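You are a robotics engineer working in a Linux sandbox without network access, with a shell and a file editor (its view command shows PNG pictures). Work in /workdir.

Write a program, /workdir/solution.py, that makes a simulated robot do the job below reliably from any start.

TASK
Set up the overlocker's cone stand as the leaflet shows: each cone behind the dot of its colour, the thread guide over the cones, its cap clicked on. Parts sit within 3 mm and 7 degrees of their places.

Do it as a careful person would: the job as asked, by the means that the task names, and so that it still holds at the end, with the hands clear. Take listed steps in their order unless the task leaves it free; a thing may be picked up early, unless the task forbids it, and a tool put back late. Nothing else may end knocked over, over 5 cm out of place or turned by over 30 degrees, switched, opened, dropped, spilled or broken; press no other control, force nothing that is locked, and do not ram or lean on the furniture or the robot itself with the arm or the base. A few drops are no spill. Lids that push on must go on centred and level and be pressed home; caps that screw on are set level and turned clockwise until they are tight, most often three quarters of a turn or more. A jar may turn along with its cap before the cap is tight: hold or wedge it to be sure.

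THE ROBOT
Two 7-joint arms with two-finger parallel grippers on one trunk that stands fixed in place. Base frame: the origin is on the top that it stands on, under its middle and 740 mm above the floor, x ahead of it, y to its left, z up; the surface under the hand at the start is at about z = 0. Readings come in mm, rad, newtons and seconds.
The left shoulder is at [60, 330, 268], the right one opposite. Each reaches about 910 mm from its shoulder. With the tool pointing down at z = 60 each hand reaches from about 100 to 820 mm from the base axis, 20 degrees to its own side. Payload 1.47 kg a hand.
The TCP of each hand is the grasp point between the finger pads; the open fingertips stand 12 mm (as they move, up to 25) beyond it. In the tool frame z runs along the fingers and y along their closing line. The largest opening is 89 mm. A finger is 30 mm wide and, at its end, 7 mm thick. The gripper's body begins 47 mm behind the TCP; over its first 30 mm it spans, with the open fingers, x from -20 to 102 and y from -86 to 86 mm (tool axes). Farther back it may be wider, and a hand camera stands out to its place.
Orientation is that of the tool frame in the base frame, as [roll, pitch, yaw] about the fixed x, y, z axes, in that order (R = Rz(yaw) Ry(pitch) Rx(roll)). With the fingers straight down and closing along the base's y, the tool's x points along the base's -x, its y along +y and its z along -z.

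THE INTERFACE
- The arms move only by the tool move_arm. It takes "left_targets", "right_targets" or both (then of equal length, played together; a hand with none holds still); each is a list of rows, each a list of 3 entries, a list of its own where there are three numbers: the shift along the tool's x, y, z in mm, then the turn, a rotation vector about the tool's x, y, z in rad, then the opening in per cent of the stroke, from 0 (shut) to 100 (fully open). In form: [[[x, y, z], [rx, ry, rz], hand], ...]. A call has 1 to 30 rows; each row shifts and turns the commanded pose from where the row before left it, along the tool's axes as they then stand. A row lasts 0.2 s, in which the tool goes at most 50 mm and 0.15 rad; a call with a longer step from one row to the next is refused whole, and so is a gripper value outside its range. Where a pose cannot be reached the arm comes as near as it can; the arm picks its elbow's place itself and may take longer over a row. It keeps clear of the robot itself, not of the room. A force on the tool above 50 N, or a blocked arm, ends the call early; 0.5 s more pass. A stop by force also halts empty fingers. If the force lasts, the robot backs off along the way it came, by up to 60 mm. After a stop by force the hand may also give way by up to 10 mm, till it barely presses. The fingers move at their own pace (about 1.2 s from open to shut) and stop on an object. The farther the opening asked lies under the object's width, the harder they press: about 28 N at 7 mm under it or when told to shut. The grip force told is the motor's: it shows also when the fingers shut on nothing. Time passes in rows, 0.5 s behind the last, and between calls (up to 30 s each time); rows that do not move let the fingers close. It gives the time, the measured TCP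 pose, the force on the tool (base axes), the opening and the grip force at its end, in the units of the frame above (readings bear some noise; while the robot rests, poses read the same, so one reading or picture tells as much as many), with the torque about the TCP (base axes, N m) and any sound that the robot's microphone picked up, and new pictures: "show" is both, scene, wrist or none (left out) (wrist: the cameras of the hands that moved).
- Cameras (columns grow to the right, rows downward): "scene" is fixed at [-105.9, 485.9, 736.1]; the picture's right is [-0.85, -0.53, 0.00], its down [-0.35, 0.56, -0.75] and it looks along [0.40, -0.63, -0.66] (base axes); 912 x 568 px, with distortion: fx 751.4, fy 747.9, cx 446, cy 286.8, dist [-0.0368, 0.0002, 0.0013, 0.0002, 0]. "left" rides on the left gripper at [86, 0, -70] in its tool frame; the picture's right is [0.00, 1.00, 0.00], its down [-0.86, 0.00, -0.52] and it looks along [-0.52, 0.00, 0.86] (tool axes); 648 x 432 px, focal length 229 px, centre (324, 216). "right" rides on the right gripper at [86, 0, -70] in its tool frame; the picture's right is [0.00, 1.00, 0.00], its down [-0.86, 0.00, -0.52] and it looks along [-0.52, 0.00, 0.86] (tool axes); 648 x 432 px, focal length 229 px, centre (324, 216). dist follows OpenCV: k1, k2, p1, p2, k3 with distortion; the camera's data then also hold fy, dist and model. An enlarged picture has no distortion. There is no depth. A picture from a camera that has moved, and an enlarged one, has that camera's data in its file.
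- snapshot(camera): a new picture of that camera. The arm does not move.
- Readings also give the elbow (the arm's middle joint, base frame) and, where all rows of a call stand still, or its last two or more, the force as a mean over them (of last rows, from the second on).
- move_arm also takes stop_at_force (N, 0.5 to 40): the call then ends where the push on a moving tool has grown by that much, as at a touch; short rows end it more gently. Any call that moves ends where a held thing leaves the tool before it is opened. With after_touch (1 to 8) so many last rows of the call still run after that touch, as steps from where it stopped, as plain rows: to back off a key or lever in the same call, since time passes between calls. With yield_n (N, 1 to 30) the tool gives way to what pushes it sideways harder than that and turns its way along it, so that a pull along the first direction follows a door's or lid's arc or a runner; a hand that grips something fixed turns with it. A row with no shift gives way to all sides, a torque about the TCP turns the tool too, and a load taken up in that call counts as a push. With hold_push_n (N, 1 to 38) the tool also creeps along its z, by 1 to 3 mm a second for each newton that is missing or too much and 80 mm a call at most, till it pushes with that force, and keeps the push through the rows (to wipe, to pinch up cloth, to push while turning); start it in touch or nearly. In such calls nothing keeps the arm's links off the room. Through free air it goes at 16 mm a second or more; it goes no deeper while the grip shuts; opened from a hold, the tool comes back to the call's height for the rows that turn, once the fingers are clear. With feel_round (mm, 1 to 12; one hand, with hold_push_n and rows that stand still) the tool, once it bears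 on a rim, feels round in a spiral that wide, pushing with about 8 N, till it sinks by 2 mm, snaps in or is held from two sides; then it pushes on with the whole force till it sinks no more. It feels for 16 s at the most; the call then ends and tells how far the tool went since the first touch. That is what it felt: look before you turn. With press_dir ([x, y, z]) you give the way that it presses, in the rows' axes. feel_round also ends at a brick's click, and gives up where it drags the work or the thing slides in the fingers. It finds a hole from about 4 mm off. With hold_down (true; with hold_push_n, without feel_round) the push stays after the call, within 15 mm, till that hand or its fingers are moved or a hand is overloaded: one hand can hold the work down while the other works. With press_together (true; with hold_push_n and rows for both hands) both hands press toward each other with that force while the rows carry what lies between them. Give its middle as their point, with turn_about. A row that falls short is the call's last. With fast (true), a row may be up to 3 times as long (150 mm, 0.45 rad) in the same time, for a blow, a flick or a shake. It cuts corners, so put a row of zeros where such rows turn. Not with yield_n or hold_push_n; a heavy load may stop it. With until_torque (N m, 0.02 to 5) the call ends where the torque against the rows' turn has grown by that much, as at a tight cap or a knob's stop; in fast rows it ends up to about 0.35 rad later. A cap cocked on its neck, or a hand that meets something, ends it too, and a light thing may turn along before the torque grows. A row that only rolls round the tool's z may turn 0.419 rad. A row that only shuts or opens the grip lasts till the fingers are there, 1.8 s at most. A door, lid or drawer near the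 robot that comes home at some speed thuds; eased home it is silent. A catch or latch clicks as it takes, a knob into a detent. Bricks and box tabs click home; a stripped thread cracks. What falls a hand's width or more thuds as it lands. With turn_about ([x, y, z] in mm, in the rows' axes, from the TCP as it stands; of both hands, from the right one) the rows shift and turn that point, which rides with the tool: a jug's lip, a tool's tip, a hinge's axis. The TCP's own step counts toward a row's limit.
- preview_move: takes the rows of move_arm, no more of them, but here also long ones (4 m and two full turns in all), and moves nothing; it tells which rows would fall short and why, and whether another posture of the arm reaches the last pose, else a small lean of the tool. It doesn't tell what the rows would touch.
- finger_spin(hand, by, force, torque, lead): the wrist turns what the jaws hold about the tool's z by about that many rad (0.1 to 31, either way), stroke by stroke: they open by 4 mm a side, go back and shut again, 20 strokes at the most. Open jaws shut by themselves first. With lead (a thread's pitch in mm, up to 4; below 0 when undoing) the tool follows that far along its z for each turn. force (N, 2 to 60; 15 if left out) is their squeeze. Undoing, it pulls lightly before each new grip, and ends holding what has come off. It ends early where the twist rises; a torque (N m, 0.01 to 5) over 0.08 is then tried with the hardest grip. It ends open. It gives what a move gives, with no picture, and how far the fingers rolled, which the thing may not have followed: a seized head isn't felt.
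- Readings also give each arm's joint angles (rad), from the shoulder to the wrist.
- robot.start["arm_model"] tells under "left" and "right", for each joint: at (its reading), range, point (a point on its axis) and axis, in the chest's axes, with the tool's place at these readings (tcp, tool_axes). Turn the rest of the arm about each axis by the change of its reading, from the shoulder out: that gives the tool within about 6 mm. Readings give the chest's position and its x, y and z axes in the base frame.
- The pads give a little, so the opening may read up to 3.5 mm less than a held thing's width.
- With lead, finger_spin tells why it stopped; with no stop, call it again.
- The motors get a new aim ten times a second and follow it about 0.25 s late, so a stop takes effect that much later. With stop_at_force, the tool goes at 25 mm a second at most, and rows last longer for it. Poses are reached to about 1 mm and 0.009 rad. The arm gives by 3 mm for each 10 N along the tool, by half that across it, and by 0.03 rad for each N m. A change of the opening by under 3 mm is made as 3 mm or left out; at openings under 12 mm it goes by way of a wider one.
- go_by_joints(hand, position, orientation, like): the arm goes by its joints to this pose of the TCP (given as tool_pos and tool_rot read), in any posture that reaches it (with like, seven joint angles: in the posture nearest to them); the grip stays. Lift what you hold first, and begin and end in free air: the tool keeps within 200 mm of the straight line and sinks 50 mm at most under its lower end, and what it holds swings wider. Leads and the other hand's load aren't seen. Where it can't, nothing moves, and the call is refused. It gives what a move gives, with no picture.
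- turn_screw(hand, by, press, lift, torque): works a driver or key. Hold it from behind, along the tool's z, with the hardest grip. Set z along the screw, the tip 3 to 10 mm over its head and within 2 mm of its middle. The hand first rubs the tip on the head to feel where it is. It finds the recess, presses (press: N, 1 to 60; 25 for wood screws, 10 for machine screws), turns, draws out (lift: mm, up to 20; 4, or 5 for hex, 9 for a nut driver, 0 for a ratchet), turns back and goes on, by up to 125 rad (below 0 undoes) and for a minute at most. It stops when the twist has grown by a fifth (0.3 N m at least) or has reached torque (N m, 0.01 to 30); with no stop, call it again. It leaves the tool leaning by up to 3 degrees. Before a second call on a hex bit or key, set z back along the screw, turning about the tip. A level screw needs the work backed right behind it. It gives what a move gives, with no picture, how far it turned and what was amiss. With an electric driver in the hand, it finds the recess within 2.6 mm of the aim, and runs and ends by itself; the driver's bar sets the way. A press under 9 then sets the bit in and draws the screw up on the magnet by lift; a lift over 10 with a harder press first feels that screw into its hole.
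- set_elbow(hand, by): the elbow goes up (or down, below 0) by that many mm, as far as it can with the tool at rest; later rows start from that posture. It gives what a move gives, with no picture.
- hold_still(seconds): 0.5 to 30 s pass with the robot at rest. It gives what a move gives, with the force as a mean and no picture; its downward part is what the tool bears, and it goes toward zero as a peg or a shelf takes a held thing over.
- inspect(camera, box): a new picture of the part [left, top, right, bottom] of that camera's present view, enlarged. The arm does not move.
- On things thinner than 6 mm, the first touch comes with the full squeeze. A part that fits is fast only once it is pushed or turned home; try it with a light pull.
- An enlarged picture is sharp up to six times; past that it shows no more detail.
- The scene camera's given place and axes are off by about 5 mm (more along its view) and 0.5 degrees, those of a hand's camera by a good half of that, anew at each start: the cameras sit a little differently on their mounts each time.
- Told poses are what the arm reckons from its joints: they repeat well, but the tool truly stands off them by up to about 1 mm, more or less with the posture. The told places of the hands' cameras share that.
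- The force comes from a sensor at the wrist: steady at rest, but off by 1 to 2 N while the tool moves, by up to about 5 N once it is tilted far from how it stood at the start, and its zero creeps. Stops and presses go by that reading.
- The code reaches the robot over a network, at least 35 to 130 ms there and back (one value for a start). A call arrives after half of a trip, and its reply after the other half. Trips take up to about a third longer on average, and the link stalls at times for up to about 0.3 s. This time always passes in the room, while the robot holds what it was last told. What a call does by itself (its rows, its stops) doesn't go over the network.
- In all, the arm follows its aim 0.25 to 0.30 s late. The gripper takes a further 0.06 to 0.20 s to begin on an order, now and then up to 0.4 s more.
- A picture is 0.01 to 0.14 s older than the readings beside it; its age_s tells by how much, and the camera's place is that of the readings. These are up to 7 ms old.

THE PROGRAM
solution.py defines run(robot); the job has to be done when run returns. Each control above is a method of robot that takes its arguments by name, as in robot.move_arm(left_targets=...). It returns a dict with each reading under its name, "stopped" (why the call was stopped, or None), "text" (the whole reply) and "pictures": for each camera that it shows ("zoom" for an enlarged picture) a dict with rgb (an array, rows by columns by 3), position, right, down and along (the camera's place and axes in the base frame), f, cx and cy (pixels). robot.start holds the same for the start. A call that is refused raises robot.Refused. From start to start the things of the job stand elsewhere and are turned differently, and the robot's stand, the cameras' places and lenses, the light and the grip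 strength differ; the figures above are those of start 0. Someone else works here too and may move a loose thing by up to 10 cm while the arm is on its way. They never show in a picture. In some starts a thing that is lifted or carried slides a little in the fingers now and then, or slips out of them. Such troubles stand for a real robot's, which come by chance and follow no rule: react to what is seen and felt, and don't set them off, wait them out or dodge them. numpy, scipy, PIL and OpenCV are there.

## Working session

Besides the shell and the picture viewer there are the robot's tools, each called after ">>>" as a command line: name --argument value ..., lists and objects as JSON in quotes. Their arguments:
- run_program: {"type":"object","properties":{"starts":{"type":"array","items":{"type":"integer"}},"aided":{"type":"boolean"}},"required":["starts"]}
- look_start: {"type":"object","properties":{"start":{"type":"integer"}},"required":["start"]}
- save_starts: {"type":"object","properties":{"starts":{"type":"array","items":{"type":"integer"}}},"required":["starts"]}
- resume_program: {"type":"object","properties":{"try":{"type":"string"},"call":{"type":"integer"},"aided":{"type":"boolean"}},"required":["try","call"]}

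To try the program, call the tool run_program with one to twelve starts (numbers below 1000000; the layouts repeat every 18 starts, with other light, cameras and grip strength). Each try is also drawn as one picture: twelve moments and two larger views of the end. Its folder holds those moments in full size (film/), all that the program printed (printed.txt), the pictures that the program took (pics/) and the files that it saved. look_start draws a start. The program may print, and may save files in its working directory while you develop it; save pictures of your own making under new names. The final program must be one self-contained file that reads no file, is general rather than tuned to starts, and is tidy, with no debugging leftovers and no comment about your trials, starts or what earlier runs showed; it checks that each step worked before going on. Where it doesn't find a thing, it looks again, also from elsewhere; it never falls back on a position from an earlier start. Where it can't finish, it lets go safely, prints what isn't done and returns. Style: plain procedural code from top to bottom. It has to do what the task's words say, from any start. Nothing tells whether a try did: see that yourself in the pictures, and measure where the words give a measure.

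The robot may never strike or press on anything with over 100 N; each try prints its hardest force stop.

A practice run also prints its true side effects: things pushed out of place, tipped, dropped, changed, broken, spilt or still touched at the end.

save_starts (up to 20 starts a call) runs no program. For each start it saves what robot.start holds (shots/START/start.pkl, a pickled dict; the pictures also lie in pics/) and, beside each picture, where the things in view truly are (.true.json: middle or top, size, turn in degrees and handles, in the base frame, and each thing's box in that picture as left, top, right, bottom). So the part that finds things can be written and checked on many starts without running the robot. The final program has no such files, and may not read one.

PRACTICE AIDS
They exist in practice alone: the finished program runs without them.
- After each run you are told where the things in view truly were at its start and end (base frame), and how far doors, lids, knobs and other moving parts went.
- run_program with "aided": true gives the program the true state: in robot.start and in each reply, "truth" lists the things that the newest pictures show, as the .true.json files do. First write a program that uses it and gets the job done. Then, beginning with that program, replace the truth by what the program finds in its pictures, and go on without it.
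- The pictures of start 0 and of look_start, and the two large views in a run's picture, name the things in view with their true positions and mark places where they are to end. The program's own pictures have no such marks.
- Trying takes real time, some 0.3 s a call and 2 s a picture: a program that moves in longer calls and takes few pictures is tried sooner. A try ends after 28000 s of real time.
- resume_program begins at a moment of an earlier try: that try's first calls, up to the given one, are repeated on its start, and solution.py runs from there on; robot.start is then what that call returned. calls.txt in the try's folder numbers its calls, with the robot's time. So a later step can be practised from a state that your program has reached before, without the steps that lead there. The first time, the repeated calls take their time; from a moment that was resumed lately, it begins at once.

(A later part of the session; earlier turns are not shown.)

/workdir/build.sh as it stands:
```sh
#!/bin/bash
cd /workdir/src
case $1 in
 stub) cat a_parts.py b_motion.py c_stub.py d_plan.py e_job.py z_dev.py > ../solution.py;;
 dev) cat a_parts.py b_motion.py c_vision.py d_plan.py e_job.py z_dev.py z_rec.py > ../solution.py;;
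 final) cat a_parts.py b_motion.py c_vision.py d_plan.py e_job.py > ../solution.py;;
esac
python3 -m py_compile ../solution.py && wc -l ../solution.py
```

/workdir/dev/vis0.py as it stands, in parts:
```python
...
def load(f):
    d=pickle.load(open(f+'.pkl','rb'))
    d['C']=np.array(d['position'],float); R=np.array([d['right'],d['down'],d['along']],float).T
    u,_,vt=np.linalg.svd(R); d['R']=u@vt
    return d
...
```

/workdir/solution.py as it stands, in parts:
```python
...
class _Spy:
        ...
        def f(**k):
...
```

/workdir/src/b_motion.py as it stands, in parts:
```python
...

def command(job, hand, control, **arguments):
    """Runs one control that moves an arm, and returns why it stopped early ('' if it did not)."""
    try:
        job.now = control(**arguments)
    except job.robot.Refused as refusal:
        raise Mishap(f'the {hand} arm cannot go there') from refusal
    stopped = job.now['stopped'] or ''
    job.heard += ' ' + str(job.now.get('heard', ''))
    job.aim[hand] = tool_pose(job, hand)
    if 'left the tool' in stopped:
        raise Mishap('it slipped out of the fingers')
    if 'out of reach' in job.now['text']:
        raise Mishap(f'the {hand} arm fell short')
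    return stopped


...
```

>>> run_program --starts '[0,11,14]' --aided true

```text
start 0: the program ran to its end; ended at 0 s after 0 calls; force stops 0; side effects: none; picture: runs/013_start0/film.png
truly, at the start (base frame, mm): spool pin middle [182.0, 173.0, 59.0], turned -90.0 degrees; felt cushion middle [29.0, -429.0, 5.0], turned -20.0 degrees; cone holder middle [282.0, -415.0, 28.0], turned -90.0 degrees; yellow overlock cone middle [372.0, 45.0, 65.0], turned -90.0 degrees; spool pin middle [182.0, 121.0, 59.0], turned -90.0 degrees; felt cushion middle [38.0, -582.0, 5.0], turned 135.0 degrees; cone holder middle [327.0, -611.0, 28.0], turned -95.0 degrees; green overlock cone middle [272.0, 145.0, 65.0], turned -90.0 degrees; spool pin middle [182.0, 69.0, 59.0], turned -90.0 degrees; felt cushion middle [235.0, -604.0, 14.0], turned -71.0 degrees; cone holder middle [353.0, -419.0, 28.0], turned -76.0 degrees; blue overlock cone middle [372.0, 145.0, 65.0], turned -90.0 degrees; spool pin middle [182.0, 17.0, 59.0], turned -90.0 degrees; felt cushion middle [282.0, -503.0, 14.0], turned -90.0 degrees; cone holder middle [350.0, -526.0, 28.0], turned -109.0 degrees; red overlock cone middle [272.0, 45.0, 65.0], turned -90.0 degrees
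truly, at the end (base frame, mm): spool pin middle [182.0, 173.0, 59.0], turned -90.0 degrees; felt cushion middle [29.0, -429.0, 5.0], turned -20.0 degrees; cone holder middle [282.0, -415.0, 28.0], turned -90.0 degrees; yellow overlock cone middle [372.0, 45.0, 65.0], turned -90.0 degrees; spool pin middle [182.0, 121.0, 59.0], turned -90.0 degrees; felt cushion middle [38.0, -582.0, 5.0], turned 135.0 degrees; cone holder middle [327.0, -611.0, 28.0], turned -95.0 degrees; green overlock cone middle [272.0, 145.0, 65.0], turned -90.0 degrees; spool pin middle [182.0, 69.0, 59.0], turned -90.0 degrees; felt cushion middle [235.0, -604.0, 14.0], turned -71.0 degrees; cone holder middle [353.0, -419.0, 28.0], turned -76.0 degrees; blue overlock cone middle [372.0, 145.0, 65.0], turned -90.0 degrees; spool pin middle [182.0, 17.0, 59.0], turned -90.0 degrees; felt cushion middle [282.0, -503.0, 14.0], turned -90.0 degrees; cone holder middle [350.0, -526.0, 28.0], turned -109.0 degrees; red overlock cone middle [272.0, 45.0, 65.0], turned -90.0 degrees

start 11: the program ran to its end; ended at 0 s after 0 calls; force stops 0; side effects: none; picture: runs/013_start11/film.png
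truly, at the start (base frame, mm): spool pin middle [232.0, 473.0, 59.0], turned -90.0 degrees; felt cushion middle [144.0, -100.0, 5.0], turned 33.0 degrees; cone holder middle [307.0, -104.0, 28.0], turned 66.0 degrees; yellow overlock cone middle [433.0, 344.0, 65.0], turned -157.0 degrees; spool pin middle [232.0, 421.0, 59.0], turned -90.0 degrees; felt cushion middle [136.0, -227.0, 5.0], turned 168.0 degrees; cone holder middle [469.0, -288.0, 28.0], turned -136.0 degrees; green overlock cone middle [322.0, 445.0, 65.0], turned -90.0 degrees; spool pin middle [232.0, 369.0, 59.0], turned -90.0 degrees; felt cushion middle [252.0, -304.0, 14.0], turned -87.0 degrees; cone holder middle [420.0, -134.0, 28.0], turned -15.0 degrees; blue overlock cone middle [411.0, 464.0, 65.0], turned -35.0 degrees; spool pin middle [232.0, 317.0, 59.0], turned -90.0 degrees; felt cushion middle [335.0, -182.0, 14.0], turned -154.0 degrees; cone holder middle [393.0, -275.0, 28.0], turned 10.0 degrees; red overlock cone middle [322.0, 345.0, 65.0], turned -90.0 degrees
truly, at the end (base frame, mm): spool pin middle [232.0, 473.0, 59.0], turned -90.0 degrees; felt cushion middle [144.0, -100.0, 5.0], turned 33.0 degrees; cone holder middle [307.0, -104.0, 28.0], turned 66.0 degrees; yellow overlock cone middle [433.0, 344.0, 65.0], turned -157.0 degrees; spool pin middle [232.0, 421.0, 59.0], turned -90.0 degrees; felt cushion middle [136.0, -227.0, 5.0], turned 168.0 degrees; cone holder middle [469.0, -288.0, 28.0], turned -136.0 degrees; green overlock cone middle [322.0, 445.0, 65.0], turned -90.0 degrees; spool pin middle [232.0, 369.0, 59.0], turned -90.0 degrees; felt cushion middle [252.0, -304.0, 14.0], turned -87.0 degrees; cone holder middle [420.0, -134.0, 28.0],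 turned -15.0 degrees; blue overlock cone middle [411.0, 464.0, 65.0], turned -35.0 degrees; spool pin middle [232.0, 317.0, 59.0], turned -90.0 degrees; felt cushion middle [335.0, -182.0, 14.0], turned -154.0 degrees; cone holder middle [393.0, -275.0, 28.0], turned 10.0 degrees; red overlock cone middle [322.0, 345.0, 65.0], turned -90.0 degrees

start 14: the program ran to its end; ended at 0 s after 0 calls; force stops 0; side effects: none; picture: runs/013_start14/film.png
truly, at the start (base frame, mm): spool pin middle [232.0, 273.0, 59.0], turned -90.0 degrees; felt cushion middle [179.0, -328.0, 11.0], turned 115.0 degrees; cone holder middle [363.0, -331.0, 28.0], turned 105.0 degrees; yellow overlock cone middle [410.0, 158.0, 65.0], turned -67.0 degrees; spool pin middle [232.0, 221.0, 59.0], turned -90.0 degrees; cone holder middle [362.0, -519.0, 28.0], turned 127.0 degrees; green overlock cone middle [322.0, 245.0, 65.0], turned -90.0 degrees; spool pin middle [232.0, 169.0, 59.0], turned -90.0 degrees; felt cushion middle [247.0, -450.0, 14.0], turned -18.0 degrees; cone holder middle [424.0, -315.0, 28.0], turned -90.0 degrees; blue overlock cone middle [422.0, 245.0, 65.0], turned -90.0 degrees; spool pin middle [232.0, 117.0, 59.0], turned -90.0 degrees; felt cushion middle [354.0, -407.0, 14.0], turned -111.0 degrees; cone holder middle [437.0, -392.0, 28.0], turned 116.0 degrees; red overlock cone middle [322.0, 145.0, 65.0], turned -90.0 degrees; thick mast middle [407.0, 65.0, 92.0], turned -90.0 degrees
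truly, at the end (base frame, mm): spool pin middle [232.0, 273.0, 59.0], turned -90.0 degrees; felt cushion middle [179.0, -328.0, 11.0], turned 115.0 degrees; cone holder middle [363.0, -331.0, 28.0], turned 105.0 degrees; yellow overlock cone middle [410.0, 158.0, 65.0], turned -67.0 degrees; spool pin middle [232.0, 221.0, 59.0], turned -90.0 degrees; cone holder middle [362.0, -519.0, 28.0], turned 127.0 degrees; green overlock cone middle [322.0, 245.0, 65.0], turned -90.0 degrees; spool pin middle [232.0, 169.0, 59.0], turned -90.0 degrees; felt cushion middle [247.0, -450.0, 14.0], turned -18.0 degrees; cone holder middle [424.0, -315.0, 28.0], turned -90.0 degrees; blue overlock cone middle [422.0, 245.0, 65.0], turned -90.0 degrees; spool pin middle [232.0, 117.0, 59.0], turned -90.0 degrees; felt cushion middle [354.0, -407.0, 14.0], turned -111.0 degrees; cone holder middle [437.0, -392.0, 28.0], turned 116.0 degrees; red overlock cone middle [322.0, 145.0, 65.0], turned -90.0 degrees; thick mast middle [407.0, 65.0, 92.0], turned -90.0 degrees
```

```bash
cd /workdir; cat runs/013_start0/log.txt
```

```text
CRASH Traceback (most recent call last):
  File "solution.py", line 803, in run
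    try: _run(_Spy(robot))
         ~~~~^^^^^^^^^^^^^
  File "solution.py", line 766, in run
    get_bearings(job)
    ~~~~~~~~~~~~^^^^^
  File "solution.py", line 395, in get_bearings
    survey(job)
    ~~~~~~^^^^^
  File "solution.py", line 384, in survey
    travel(job,hand,around(hand,a,380,340,np.pi),False)
    ~~~~~~^^^^^^^^^^^^^^^^^^^^^^^^^^^^^^^^^^^^^^^^^^^^^
  File "solution.py", line 334, in travel
    park(job, other)
    ~~~~^^^^^^^^^^^^
  File "solution.py", line 328, in park
    swing(job, hand, around(hand, 1.3 * OUTWARD[hand], 330, 350, sideways(job, hand)), is_flipped(job, hand))
    ~~~~~^^^^^^^^^^^^^^^^^^^^^^^^^^^^^^^^^^^^^^^^^^^^^^^^^^^^^^^^^^^^^^^^^^^^^^^^^^^^^^^^^^^^^^^^^^^^^^^^^^^^
  File "solution.py", line 304, in swing
    stopped = command(job, hand, job.robot.go_by_joints, hand=hand, position=goal[:3, 3].tolist(),
                      orientation=Rotation.from_matrix(goal[:3, :3]).as_euler('xyz').tolist(),
                      like=[float(angle) for angle in arm.angles])
TypeError: command() got multiple values for argument 'hand'
```

```bash
cd /workdir; sed -i 's/def command(job, hand, control, \*\*arguments)/def command(job, hand, control, \/, **arguments)/' src/b_motion.py; ./build.sh stub; cat > dev/mock.py <<'E'
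import sys,os,pickle,json,numpy as np
from scipy.spatial.transform import Rotation as Ro
os.makedirs('/tmp/mock',exist_ok=True); os.chdir('/tmp/mock')
g={}; exec(open('/workdir/solution.py').read(),g)
i=int(sys.argv[1]); s=pickle.load(open(f'/workdir/shots/{i}/start.pkl','rb'))
truth=sum([json.load(open(f'/workdir/shots/{i}/pics/000_{c}.true.json'))['things'] for c in ('scene','left','right')],[])
truth+=[dict(name=n,centre=c,tilt=0) for n,c in (('thick mast',[357,-35,92]),('thin mast',[307,-355,66]),('thread guide',[364,-200,28]),('mast cap',[374,-591,19]))]
s['truth']=truth
class R:
    Refused=KeyError; start=s; cur=dict(s); kind=None
    def go_by_joints(x,hand,position,orientation,like):
        x.cur=dict(x.cur,**{hand+'_tool_pos':position,hand+'_tool_rot':orientation,hand+'_joint angles':like}); return x.cur
    def move_arm(x,**k):
        h='left' if 'left_targets' in k else 'right'; p=np.array(x.cur[h+'_tool_pos']); M=Ro.from_euler('xyz',x.cur[h+'_tool_rot']).as_matrix()
        assert len(k[h+'_targets'])<=30
        for d,r,o in k[h+'_targets']:
            assert np.linalg.norm(d)<=50 and np.linalg.norm(r)<=.15 and 0<=o<=100
            p=p+M@d; M=M@Ro.from_rotvec(r).as_matrix()
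        json.dumps(k)
        x.cur=dict(x.cur,**{h+'_tool_pos':list(p),h+'_tool_rot':list(Ro.from_matrix(M).as_euler('xyz')),h+'_grip_width':max(o*.892,g['HANDLING'][x.kind].width if x.kind else 0),h+'_gripper_force':20}); return x.cur
    def preview_move(x,**k): return {'text':'every row is in reach'}
    def snapshot(x,camera): return dict(x.cur,pictures={camera:dict(rgb=np.zeros((4,4,3),np.uint8))})
    def inspect(x,camera,box): return dict(x.cur,pictures={'zoom':dict(rgb=np.zeros((4,4,3),np.uint8))})
r=R(); f=g['fit_part']
def fp(job,kind,slot): r.kind=kind; return f(job,kind,slot)
g['fit_part']=fp
g['run'](r)
E
python3 dev/mock.py 0; grep -v "#\|truth" /tmp/mock/log.txt | tail -60
```

```text
804 ../solution.py
 take pin [182.  17.   9.] lean 0.00 right cost 12 flip True True toollean 0.00
== pin 1
 take pin [182.  69.   9.] lean 0.00 right cost 7 flip True True toollean 0.00
new pin [182.  17.   9.] 0
== pin 2
 take pin [182.  17.   9.] lean 0.00 right cost 6 flip True True toollean 0.00
new pin [182.  69.   9.] 0
 take pin [182.  17.   9.] lean 0.00 right cost 7 flip True True toollean 0.00
== pin 3
 take pin [182.  69.   9.] lean 0.00 right cost 7 flip True True toollean 0.00
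new pin [182.  17.   9.] 0
== felt 0
 take felt [  38. -582.    0.] lean 0.00 right cost 7 flip True True toollean 0.00
new pin [182.  69.   9.] 0
== felt 1
 take felt [ 235. -604.    9.] lean 0.00 right cost 10 flip True True toollean 0.00
new felt [  38. -582.    0.] 0
== felt 2
 take felt [  38. -582.    0.] lean 0.00 right cost 8 flip True True toollean 0.00
new felt [ 235. -604.    9.] 0
== felt 3
 take felt [ 235. -604.    9.] lean 0.00 right cost 8 flip True True toollean 0.00
new felt [  38. -582.    0.] 0
== holder 0
 take holder [ 327. -611.    9.] lean 0.00 right cost 8 flip True True toollean 0.00
new felt [ 235. -604.    9.] 0
== holder 1
 take holder [ 350. -526.    9.] lean 0.00 right cost 8 flip True True toollean 0.00
new holder [ 327. -611.    9.] 0
== holder 2
 take holder [ 327. -611.    9.] lean 0.00 right cost 7 flip True True toollean 0.00
new holder [ 350. -526.    9.] 0
== holder 3
 take holder [ 350. -526.    9.] lean 0.00 right cost 7 flip True True toollean 0.00
new holder [ 327. -611.    9.] 0
== cone 0
 take cone [272.  45.   9.] lean 0.00 right cost 10 flip True True toollean 0.00
new holder [ 350. -526.    9.] 0
== cone 1
 take cone [372. 145.   9.] lean 0.00 right cost 17 flip False True toollean 0.00
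new cone [272.  45.   9.] 0
== cone 2
 take cone [272. 145.   9.] lean 0.00 right cost 10 flip False False toollean 0.00
new cone [372. 145.   9.] 0
== cone 3
 take cone [372.  45.   9.] lean 0.00 right cost 5 flip False False toollean 0.00
new cone [272. 145.   9.] 0
== thick mast 0
 take thick mast [357. -35.   9.] lean 0.00 right cost 3 flip False False toollean 0.00
new cone [372.  45.   9.] 0
== thin mast 0
 take thin mast [ 307. -355.    9.] lean 0.00 right cost 2 flip False False toollean 0.00
new thick mast [357. -35.   9.] 0
== guide 0
 take guide [ 387. -200.   21.] lean 0.00 right cost 4 flip False False toollean 0.00
new thin mast [ 307. -355.    9.] 0
== cap 0
 take cap [ 374. -591.    9.] lean 0.00 right cost 7 flip False False toollean 0.00
new guide [ 387. -200.   21.] 0
The cap sits on its stud, but no click was heard.
```

>>> run_program --starts '[0,11,14,7]' --aided true

```text
start 0: the program ran to its end; ended at 236 s after 200 calls; force stops 0; side effects: none; picture: runs/014_start0/film.png
truly, at the start (base frame, mm): spool pin middle [182.0, 173.0, 59.0], turned -90.0 degrees; felt cushion middle [29.0, -429.0, 5.0], turned -20.0 degrees; cone holder middle [282.0, -415.0, 28.0], turned -90.0 degrees; yellow overlock cone middle [372.0, 45.0, 65.0], turned -90.0 degrees; spool pin middle [182.0, 121.0, 59.0], turned -90.0 degrees; felt cushion middle [38.0, -582.0, 5.0], turned 135.0 degrees; cone holder middle [327.0, -611.0, 28.0], turned -95.0 degrees; green overlock cone middle [272.0, 145.0, 65.0], turned -90.0 degrees; spool pin middle [182.0, 69.0, 59.0], turned -90.0 degrees; felt cushion middle [235.0, -604.0, 14.0], turned -71.0 degrees; cone holder middle [353.0, -419.0, 28.0], turned -76.0 degrees; blue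 overlock cone middle [372.0, 145.0, 65.0], turned -90.0 degrees; spool pin middle [182.0, 17.0, 59.0], turned -90.0 degrees; felt cushion middle [282.0, -503.0, 14.0], turned -90.0 degrees; cone holder middle [350.0, -526.0, 28.0], turned -109.0 degrees; red overlock cone middle [272.0, 45.0, 65.0], turned -90.0 degrees
truly, at the end (base frame, mm): spool pin middle [182.0, 173.0, 59.0], turned -90.0 degrees; felt cushion middle [29.0, -429.0, 5.0], turned -20.0 degrees; cone holder middle [282.0, -415.0, 28.0], turned -90.0 degrees; yellow overlock cone middle [372.0, 45.0, 65.0], turned -90.0 degrees; spool pin middle [182.0, 121.0, 59.0], turned -90.0 degrees; felt cushion middle [38.0, -582.0, 5.0], turned 135.0 degrees; cone holder middle [327.0, -611.0, 28.0], turned -95.0 degrees; green overlock cone middle [272.0, 145.0, 65.0], turned -90.0 degrees; spool pin middle [182.0, 68.0, 59.0], turned -180.0 degrees; felt cushion middle [235.0, -604.0, 14.0], turned -71.0 degrees; cone holder middle [353.0, -419.0, 28.0], turned -76.0 degrees; blue overlock cone middle [372.0, 145.0, 65.0], turned -90.0 degrees; spool pin middle [182.0, 17.0, 59.0], turned -95.0 degrees; felt cushion middle [282.0, -503.0, 14.0], turned -90.0 degrees; cone holder middle [350.0, -526.0, 28.0], turned -109.0 degrees; red overlock cone middle [272.0, 45.0, 65.0], turned -90.0 degrees

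start 11: the program ran to its end; ended at 272 s after 225 calls; force stops 0; side effects: none; picture: runs/014_start11/film.png
truly, at the start (base frame, mm): spool pin middle [232.0, 473.0, 59.0], turned -90.0 degrees; felt cushion middle [144.0, -100.0, 5.0], turned 33.0 degrees; cone holder middle [307.0, -104.0, 28.0], turned 66.0 degrees; yellow overlock cone middle [433.0, 344.0, 65.0], turned -157.0 degrees; spool pin middle [232.0, 421.0, 59.0], turned -90.0 degrees; felt cushion middle [136.0, -227.0, 5.0], turned 168.0 degrees; cone holder middle [469.0, -288.0, 28.0], turned -136.0 degrees; green overlock cone middle [322.0, 445.0, 65.0], turned -90.0 degrees; spool pin middle [232.0, 369.0, 59.0], turned -90.0 degrees; felt cushion middle [252.0, -304.0, 14.0], turned -87.0 degrees; cone holder middle [420.0, -134.0, 28.0], turned -15.0 degrees; blue overlock cone middle [411.0, 464.0, 65.0], turned -35.0 degrees; spool pin middle [232.0, 317.0, 59.0], turned -90.0 degrees; felt cushion middle [335.0, -182.0, 14.0], turned -154.0 degrees; cone holder middle [393.0, -275.0, 28.0], turned 10.0 degrees; red overlock cone middle [322.0, 345.0, 65.0], turned -90.0 degrees
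truly, at the end (base frame, mm): spool pin middle [232.0, 473.0, 59.0], turned -90.0 degrees; felt cushion middle [144.0, -100.0, 5.0], turned 33.0 degrees; yellow overlock cone middle [433.0, 344.0, 65.0], turned -157.0 degrees; spool pin middle [232.0, 421.0, 59.0], turned -90.0 degrees; felt cushion middle [136.0, -227.0, 5.0], turned 168.0 degrees; green overlock cone middle [322.0, 445.0, 65.0], turned -90.0 degrees; spool pin middle [232.0, 370.0, 59.0], turned -115.0 degrees; felt cushion middle [252.0, -304.0, 14.0], turned -87.0 degrees; cone holder middle [420.0, -134.0, 28.0], turned -15.0 degrees; blue overlock cone middle [411.0, 464.0, 65.0], turned -35.0 degrees; spool pin middle [232.0, 317.0, 59.0], turned -175.0 degrees; red overlock cone middle [322.0, 345.0, 65.0], turned -90.0 degrees; thick mast middle [407.0, 265.0, 92.0], turned -90.0 degrees; thin mast middle [357.0, -55.0, 66.0], turned -90.0 degrees; thread guide middle [414.0, 100.0, 28.0], turned -90.0 degrees

start 14: the program ran to its end; ended at 130 s after 114 calls; force stops 0; side effects: none; picture: runs/014_start14/film.png
truly, at the start (base frame, mm): spool pin middle [232.0, 273.0, 59.0], turned -90.0 degrees; felt cushion middle [179.0, -328.0, 11.0], turned 115.0 degrees; cone holder middle [363.0, -331.0, 28.0], turned 105.0 degrees; yellow overlock cone middle [410.0, 158.0, 65.0], turned -67.0 degrees; spool pin middle [232.0, 221.0, 59.0], turned -90.0 degrees; cone holder middle [362.0, -519.0, 28.0], turned 127.0 degrees; green overlock cone middle [322.0, 245.0, 65.0], turned -90.0 degrees; spool pin middle [232.0, 169.0, 59.0], turned -90.0 degrees; felt cushion middle [247.0, -450.0, 14.0], turned -18.0 degrees; cone holder middle [424.0, -315.0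, 28.0], turned -90.0 degrees; blue overlock cone middle [422.0, 245.0, 65.0], turned -90.0 degrees; spool pin middle [232.0, 117.0, 59.0], turned -90.0 degrees; felt cushion middle [354.0, -407.0, 14.0], turned -111.0 degrees; cone holder middle [437.0, -392.0, 28.0], turned 116.0 degrees; red overlock cone middle [322.0, 145.0, 65.0], turned -90.0 degrees; thick mast middle [407.0, 65.0, 92.0], turned -90.0 degrees
truly, at the end (base frame, mm): spool pin middle [232.0, 273.0, 59.0], turned -90.0 degrees; felt cushion middle [179.0, -328.0, 11.0], turned 115.0 degrees; cone holder middle [363.0, -331.0, 28.0], turned 105.0 degrees; yellow overlock cone middle [410.0, 158.0, 65.0], turned -67.0 degrees; spool pin middle [232.0, 221.0, 59.0], turned -90.0 degrees; felt cushion middle [97.0, -467.0, 5.0], turned 52.0 degrees; green overlock cone middle [322.0, 245.0, 65.0], turned -90.0 degrees; spool pin middle [257.0, -138.0, 63.0], turned -110.0 degrees; felt cushion middle [247.0, -450.0, 14.0], turned -18.0 degrees; cone holder middle [424.0, -315.0, 28.0], turned -90.0 degrees; blue overlock cone middle [422.0, 245.0, 65.0], turned -90.0 degrees; spool pin middle [257.0, -214.0, 63.0], turned -120.0 degrees; felt cushion middle [354.0, -407.0, 14.0], turned -111.0 degrees; cone holder middle [437.0, -392.0, 28.0], turned 116.0 degrees; red overlock cone middle [322.0, 145.0, 65.0], turned -90.0 degrees; thick mast middle [407.0, 65.0, 92.0], turned -90.0 degrees

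start 7: the program ran to its end; ended at 207 s after 200 calls; force stops 0; side effects: none; picture: runs/014_start7/film.png
truly, at the start (base frame, mm): spool pin middle [232.0, 173.0, 59.0], turned -90.0 degrees; felt cushion middle [178.0, -425.0, 11.0], turned -57.0 degrees; cone holder middle [332.0, -415.0, 28.0], turned -90.0 degrees; yellow overlock cone middle [422.0, 45.0, 65.0], turned -90.0 degrees; spool pin middle [232.0, 121.0, 59.0], turned -90.0 degrees; felt cushion middle [146.0, -518.0, 5.0], turned -70.0 degrees; cone holder middle [321.0, -572.0, 28.0], turned -46.0 degrees; green overlock cone middle [322.0, 145.0, 65.0], turned -90.0 degrees; spool pin middle [232.0, 69.0, 59.0], turned -90.0 degrees; felt cushion middle [176.0, -621.0, 11.0], turned 134.0 degrees; cone holder middle [424.0, -415.0, 28.0], turned -90.0 degrees; blue overlock cone middle [420.0, 125.0, 65.0], turned -94.0 degrees; spool pin middle [232.0, 17.0, 59.0], turned -90.0 degrees; felt cushion middle [325.0, -489.0, 14.0], turned -156.0 degrees; cone holder middle [466.0, -546.0, 28.0], turned 105.0 degrees; red overlock cone middle [322.0, 45.0, 65.0], turned -90.0 degrees
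truly, at the end (base frame, mm): spool pin middle [232.0, 173.0, 59.0], turned -90.0 degrees; felt cushion middle [178.0, -425.0, 11.0], turned -57.0 degrees; cone holder middle [332.0, -415.0, 28.0], turned -90.0 degrees; yellow overlock cone middle [422.0, 45.0, 65.0], turned -90.0 degrees; spool pin middle [232.0, 121.0, 59.0], turned -90.0 degrees; felt cushion middle [146.0, -518.0, 5.0], turned -70.0 degrees; cone holder middle [321.0, -572.0, 28.0], turned -46.0 degrees; green overlock cone middle [322.0, 145.0, 65.0], turned -90.0 degrees; spool pin middle [232.0, 70.0, 59.0], turned -63.0 degrees; felt cushion middle [176.0, -621.0, 11.0], turned 134.0 degrees; cone holder middle [424.0, -415.0, 28.0], turned -90.0 degrees; blue overlock cone middle [420.0, 125.0, 65.0], turned -94.0 degrees; spool pin middle [233.0, 17.0, 59.0], turned -81.0 degrees; felt cushion middle [325.0, -489.0, 14.0], turned -156.0 degrees; cone holder middle [466.0, -546.0, 28.0], turned 105.0 degrees; red overlock cone middle [322.0, 45.0, 65.0], turned -90.0 degrees
```

```bash
cd /workdir; ls; ls runs | tail -20; for s in 0 11 14 7; do echo "=== $s"; wc -l runs/014_start$s/log.txt; grep -v '^#' runs/014_start$s/log.txt | tail -30; done
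```

```text
__pycache__
build.sh
dev
pics
runs
shots
solution.py
src
start0
tmp
002_start0
003_start0
004_start0
005_start16
006_start0
007_start0
008_start0
009_start0
010_start0
011_start0
011_start18
011_start36
012_start0
013_start0
013_start11
013_start14
014_start0
014_start11
014_start14
014_start7
=== 0
180 runs/014_start0/log.txt
pin 1: the right arm cannot go there
   #169 199s r m [182.5  68.2 285.9] F [ 0.2 -0.4 -0.5] w 29.6 0.2    {'heard': 'thud'}
 take pin [182.  18.   9.] lean 0.00 right cost 6 flip True True toollean 0.00
   #170 201s r J [182.3  17.4 230.4] F [ 0.3 -0.3 -0.4] w 29.6 0.2  [ 0.8  0.2  0.5  1.8  3.  -1.1  0.6]  
new pin [182.  70.   9.] 0
   #173 202s r m [182.3  18.1 163.9] F [ 0.  -0.6 -0.4] w 29.6 0.1    
   #175 204s r m [182.4  18.  230.9] F [ 0.  -0.3 -0.5] w 29.6 0.1    
 take pin [182.  18.   9.] lean 0.00 right cost 7 flip True True toollean 0.00
   #176 205s r J [182.2  18.  230.4] F [ 0.  -0.3 -0.6] w 29.6 0.0  [ 0.8  0.2  0.5  1.8  3.  -1.1  0.1]  
   #179 207s r m [182.5  17.7 164.1] F [ 0.2 -0.8 -0.5] w 29.6 0.0    
   #181 208s r m [182.4  17.9 146.1] F [ 0.2 -0.6 -0.3] w 29.6 0.1    
   #182 211s r m [182.   17.9  89.5] F [-0.1 -0.7 -0.3] w 29.6 0.1 [6]   
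   #183 213s r m [182.1  17.6  89.4] F [ 0.4 -0.6 -0.3] w 8.1 28.1    
   #184 215s r m [182.3  17.7 117.9] F [ 0.  -0.5 -0.8] w 8.1 27.7 [12]   
   #185 216s r m [181.7  17.7 286. ] F [ 0.4 -0.4 -1.1] w 8.1 28.0    
pin 1: the right arm cannot go there
   #187 218s r m [181.7  17.9 285.8] F [ 0.3 -0.5 -0.7] w 29.6 0.0    
 take pin [182.  70.   9.] lean 0.00 right cost 7 flip True True toollean 0.00
   #188 219s r J [182.   69.7 229.8] F [ 0.2 -0.8 -0.7] w 29.6 0.1  [ 1.1  0.3  0.3  1.6  3.  -1.2 -0. ]  
new pin [182.  17.   9.] 0
   #191 221s r m [182.4  70.1 163.8] F [ 0.  -0.7 -0.4] w 29.6 0.1    
   #193 222s r m [181.8  69.9 146. ] F [ 0.2 -0.6 -0.6] w 29.6 0.0    
   #194 225s r m [181.9  69.7  89.1] F [ 0.4 -0.8 -0.5] w 29.6 0.0 [6]   
   #195 226s r m [182.2  70.1  89.2] F [-0.1 -0.7 -0.5] w 8.1 27.8    
   #196 228s r m [182.3  70.  118.2] F [ 0.1 -0.7 -0.8] w 8.1 27.9 [12]   
   #197 230s r m [182.1  69.9 286.1] F [ 0.1 -0.9 -1. ] w 8.1 27.7    
pin 1: the right arm cannot go there
   #199 231s r m [182.2  70.1 286. ] F [ 0.  -0.8 -0.6] w 29.6 0.0    {'heard': 'thud'}
Not done: pin 1, pin 2, pin 3, pin 4, felt 1, felt 2, felt 3, felt 4, holder 1, holder 2, holder 3, holder 4, cone 1, cone 2, cone 3, cone 4, thick mast 1, thin mast 1, guide 1, cap 1
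   #200 236s r J [ 148.7 -648.3  350.3] F [ 0.2 -0.8 -0.6] w 29.6 0.0  [-2.7  0.1  1.4  1.7  3.1 -1.5 -1.5]  
=== 11
215 runs/014_start11/log.txt
   #195 234s l m [230.9 368.8  89.2] F [0.3 0.1 0.3] w 29.7 0.1 [6]   
   #196 235s l m [230.9 368.8  89.1] F [0.1 0.2 0.2] w 8.1 28.2    
   #197 237s l m [231.3 368.6 117.7] F [ 0.   0.4 -0.4] w 8.1 28.1 [12]   
   #198 239s l m [230.7 369.9 309.7] F [ 0.1  0.1 -0.2] w 8.1 28.4    
pin 1: the left arm cannot go there
   #200 240s l m [231.1 369.1 309.9] F [0.2 0.2 0. ] w 29.7 0.1    {'heard': 'thud'}
 take pin [232. 317.   9.] lean 0.00 left cost 6 flip True True toollean 0.00
   #201 242s l J [232.2 317.2 254.1] F [0.  0.2 0.3] w 29.7 0.2  [ 0.3 -0.5 -0.1  2.4  3.1 -1.2  1.2]  
new pin [232. 369.   9.] 0
   #204 243s l m [232.4 317.1 163.8] F [-0.1  0.2  0.5] w 29.7 0.1    
   #206 244s l m [232.1 317.  145.8] F [0.1 0.  0.3] w 29.7 0.0    
   #207 248s l m [232.5 317.3  89. ] F [0.1 0.4 0.3] w 29.7 0.1 [6]   
   #208 249s l m [232.5 317.4  89. ] F [0.1 0.4 0.1] w 8.1 28.0    
   #209 251s l m [232.1 316.5 117.9] F [-0.1  0.3 -0.3] w 8.1 27.8 [12]   
   #210 253s l m [231.6 317.4 309.7] F [ 0.   0.2 -0.4] w 8.1 28.2    
pin 1: the left arm cannot go there
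   #212 254s l m [231.8 317.3 309.6] F [ 0.   0.2 -0.1] w 29.7 0.2    {'heard': 'thud'}
 take pin [232. 369.   9.] lean 0.00 left cost 6 flip True True toollean 0.00
   #213 256s l J [232.3 369.4 253.8] F [0.3 0.3 0.1] w 29.7 0.1  [ 0.  -0.5 -0.2  2.4  3.1 -1.2  1.5]  
new pin [232. 317.   9.] 0
   #216 257s l m [231.5 369.2 163.6] F [0.2 0.2 0.3] w 29.7 0.0    
   #218 258s l m [232.5 368.9 145.6] F [-0.1  0.2  0.3] w 29.7 0.1    
   #219 261s l m [231.8 368.8  89.8] F [0.  0.1 0.3] w 29.7 0.1 [6]   
   #220 263s l m [232.5 369.5  89.8] F [-0.1  0.1  0.2] w 8.1 28.3    
   #221 265s l m [231.9 369.3 117.4] F [ 0.   0.  -0.5] w 8.1 27.5 [12]   
   #222 266s l m [232.1 369.2 309.6] F [ 0.   0.5 -0.5] w 8.1 28.1    
pin 1: the left arm cannot go there
   #224 268s l m [232.6 368.8 310.2] F [ 0.   0.2 -0.1] w 29.7 0.0    {'heard': 'thud'}
Not done: pin 1, pin 2, pin 3, pin 4, felt 1, felt 2, felt 3, felt 4, holder 1, holder 2, holder 3, holder 4, cone 1, cone 2, cone 3, cone 4, thick mast 1, thin mast 1, guide 1, cap 1
   #225 272s l J [148.1 648.1 350.1] F [ 0.2 -0.1  0.1] w 29.7 0.0  [-2.7  0.1  1.5  1.7  3.1 -1.5  1.7]  
=== 14
130 runs/014_start14/log.txt
   #99 126s l J [147.9 647.8 350.2] F [ 0.1  0.2 -0.3] w 29.7 0.1  [-1.3 -0.5 -0.   2.2 -0.   1.5  1.6]  {'head pan, tilt': [-0.232, 1.073]}
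pin 3: the right arm cannot go there
 take pin [232. 221.   9.] lean 0.00 right cost 6 flip False False toollean 0.00
pin 3: the right arm cannot go there
 take pin [232. 221.   9.] lean 0.00 right cost 6 flip False False toollean 0.00
pin 3: the right arm cannot go there
 take pin [232. 221.   9.] lean 0.00 right cost 6 flip False False toollean 0.00
pin 3: the right arm cannot go there
 take pin [232. 221.   9.] lean 0.00 right cost 6 flip False False toollean 0.00
pin 3: the right arm cannot go there
 take pin [232. 221.   9.] lean 0.00 right cost 6 flip False False toollean 0.00
pin 3: the right arm cannot go there
 take pin [232. 221.   9.] lean 0.00 right cost 6 flip False False toollean 0.00
pin 3: the right arm cannot go there
 take pin [232. 221.   9.] lean 0.00 right cost 6 flip False False toollean 0.00
pin 3: the right arm cannot go there
 take pin [232. 221.   9.] lean 0.00 right cost 6 flip False False toollean 0.00
pin 3: the right arm cannot go there
 take pin [232. 221.   9.] lean 0.00 right cost 6 flip False False toollean 0.00
pin 3: the right arm cannot go there
 take pin [232. 221.   9.] lean 0.00 right cost 6 flip False False toollean 0.00
pin 3: the right arm cannot go there
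 take pin [232. 221.   9.] lean 0.00 right cost 6 flip False False toollean 0.00
pin 3: the right arm cannot go there
 take pin [232. 221.   9.] lean 0.00 right cost 6 flip False False toollean 0.00
pin 3: the right arm cannot go there
 take pin [232. 221.   9.] lean 0.00 right cost 6 flip False False toollean 0.00
pin 3: the right arm cannot go there
Not done: pin 3, pin 4, felt 1, felt 2, felt 3, felt 4, holder 1, holder 2, holder 3, holder 4, cone 1, cone 2, cone 3, cone 4, thick mast 1, thin mast 1, guide 1, cap 1
   #114 130s r J [ 148.  -647.8  350.4] F [0.1 0.  0. ] w 88.8 0.0  [-1.2 -0.5 -0.   2.2 -0.   1.5 -1.5]  {'head pan, tilt': [-0.232, 1.073]}
=== 7
180 runs/014_start7/log.txt
pin 1: the right arm cannot go there
   #169 175s r m [231.   68.9 285.6] F [-1.  -0.1 -0.1] w 29.6 0.0    {'heard': 'thud'}
 take pin [232.  18.   9.] lean 0.00 right cost 5 flip True True toollean 0.00
   #170 177s r J [231.4  18.  229.8] F [-1.  -0.1  0. ] w 29.6 0.2  [ 0.8  0.2  0.3  1.7  3.1 -1.2  0.5]  
new pin [233.  69.   9.] 0
   #173 178s r m [232.   18.  163.7] F [-0.9 -0.2  0.1] w 29.6 0.1    
   #175 179s r m [231.4  17.8 230. ] F [-1.2 -0.4 -0.3] w 29.6 0.1    
 take pin [232.  18.   9.] lean 0.00 right cost 6 flip True True toollean 0.00
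   #176 180s r J [232.2  18.3 230.3] F [-0.8 -0.2 -0.1] w 29.6 0.1  [ 0.8  0.2  0.4  1.7  3.1 -1.2 -0. ]  
   #179 181s r m [231.5  17.7 163.4] F [-0.9 -0.1  0.2] w 29.6 0.1    
   #181 182s r m [232.1  17.5 146.4] F [-1.1 -0.2  0. ] w 29.6 0.1    
   #182 185s r m [232.   17.9  89.1] F [-1.1 -0.1  0. ] w 29.6 0.1 [6]   
   #183 187s r m [232.1  17.8  89. ] F [-1.  -0.2  0.1] w 8.0 21.9    
   #184 188s r m [232.2  17.7 117.9] F [-0.9 -0.1 -0.5] w 8.0 21.8 [12]   
   #185 190s r m [231.9  17.6 285.3] F [-1.2  0.  -0.6] w 8.0 22.1    
pin 1: the right arm cannot go there
   #187 191s r m [231.9  17.8 285.3] F [-1.2  0.  -0.1] w 29.9 0.0    {'heard': 'thud'}
 take pin [233.  69.   9.] lean 0.00 right cost 7 flip True True toollean 0.00
   #188 192s r J [232.9  68.5 230.1] F [-0.9 -0.3 -0.3] w 29.9 0.0  [ 1.   0.4  0.2  1.5  3.  -1.2 -0.1]  
new pin [233.  17.   9.] 0
   #191 194s r m [232.9  69.4 163.9] F [-1.3 -0.1  0.1] w 29.9 0.1    
   #193 194s r m [232.6  68.6 146.4] F [-0.7  0.   0.1] w 29.9 0.0    
   #194 197s r m [232.7  69.1  89.5] F [-1.  -0.2 -0.1] w 29.9 0.0 [6]   
   #195 199s r m [232.6  69.1  89.3] F [-1.   0.1 -0.2] w 8.0 21.8    
   #196 201s r m [232.9  69.  118.1] F [-0.9 -0.1 -0.7] w 8.0 22.1 [12]   
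   #197 202s r m [232.9  69.  285.5] F [-1.   0.  -0.4] w 8.0 21.8    
pin 1: the right arm cannot go there
   #199 203s r m [232.8  69.1 285.5] F [-1.   0.  -0.1] w 29.6 0.1    {'heard': 'thud'}
Not done: pin 1, pin 2, pin 3, pin 4, felt 1, felt 2, felt 3, felt 4, holder 1, holder 2, holder 3, holder 4, cone 1, cone 2, cone 3, cone 4, thick mast 1, thin mast 1, guide 1, cap 1
   #200 207s r J [ 147.6 -647.8  350.1] F [-0.8 -0.3  0.1] w 29.6 0.2  [ 0.5 -0.3 -1.4  1.7  2.8 -1.5 -1.2]  
```

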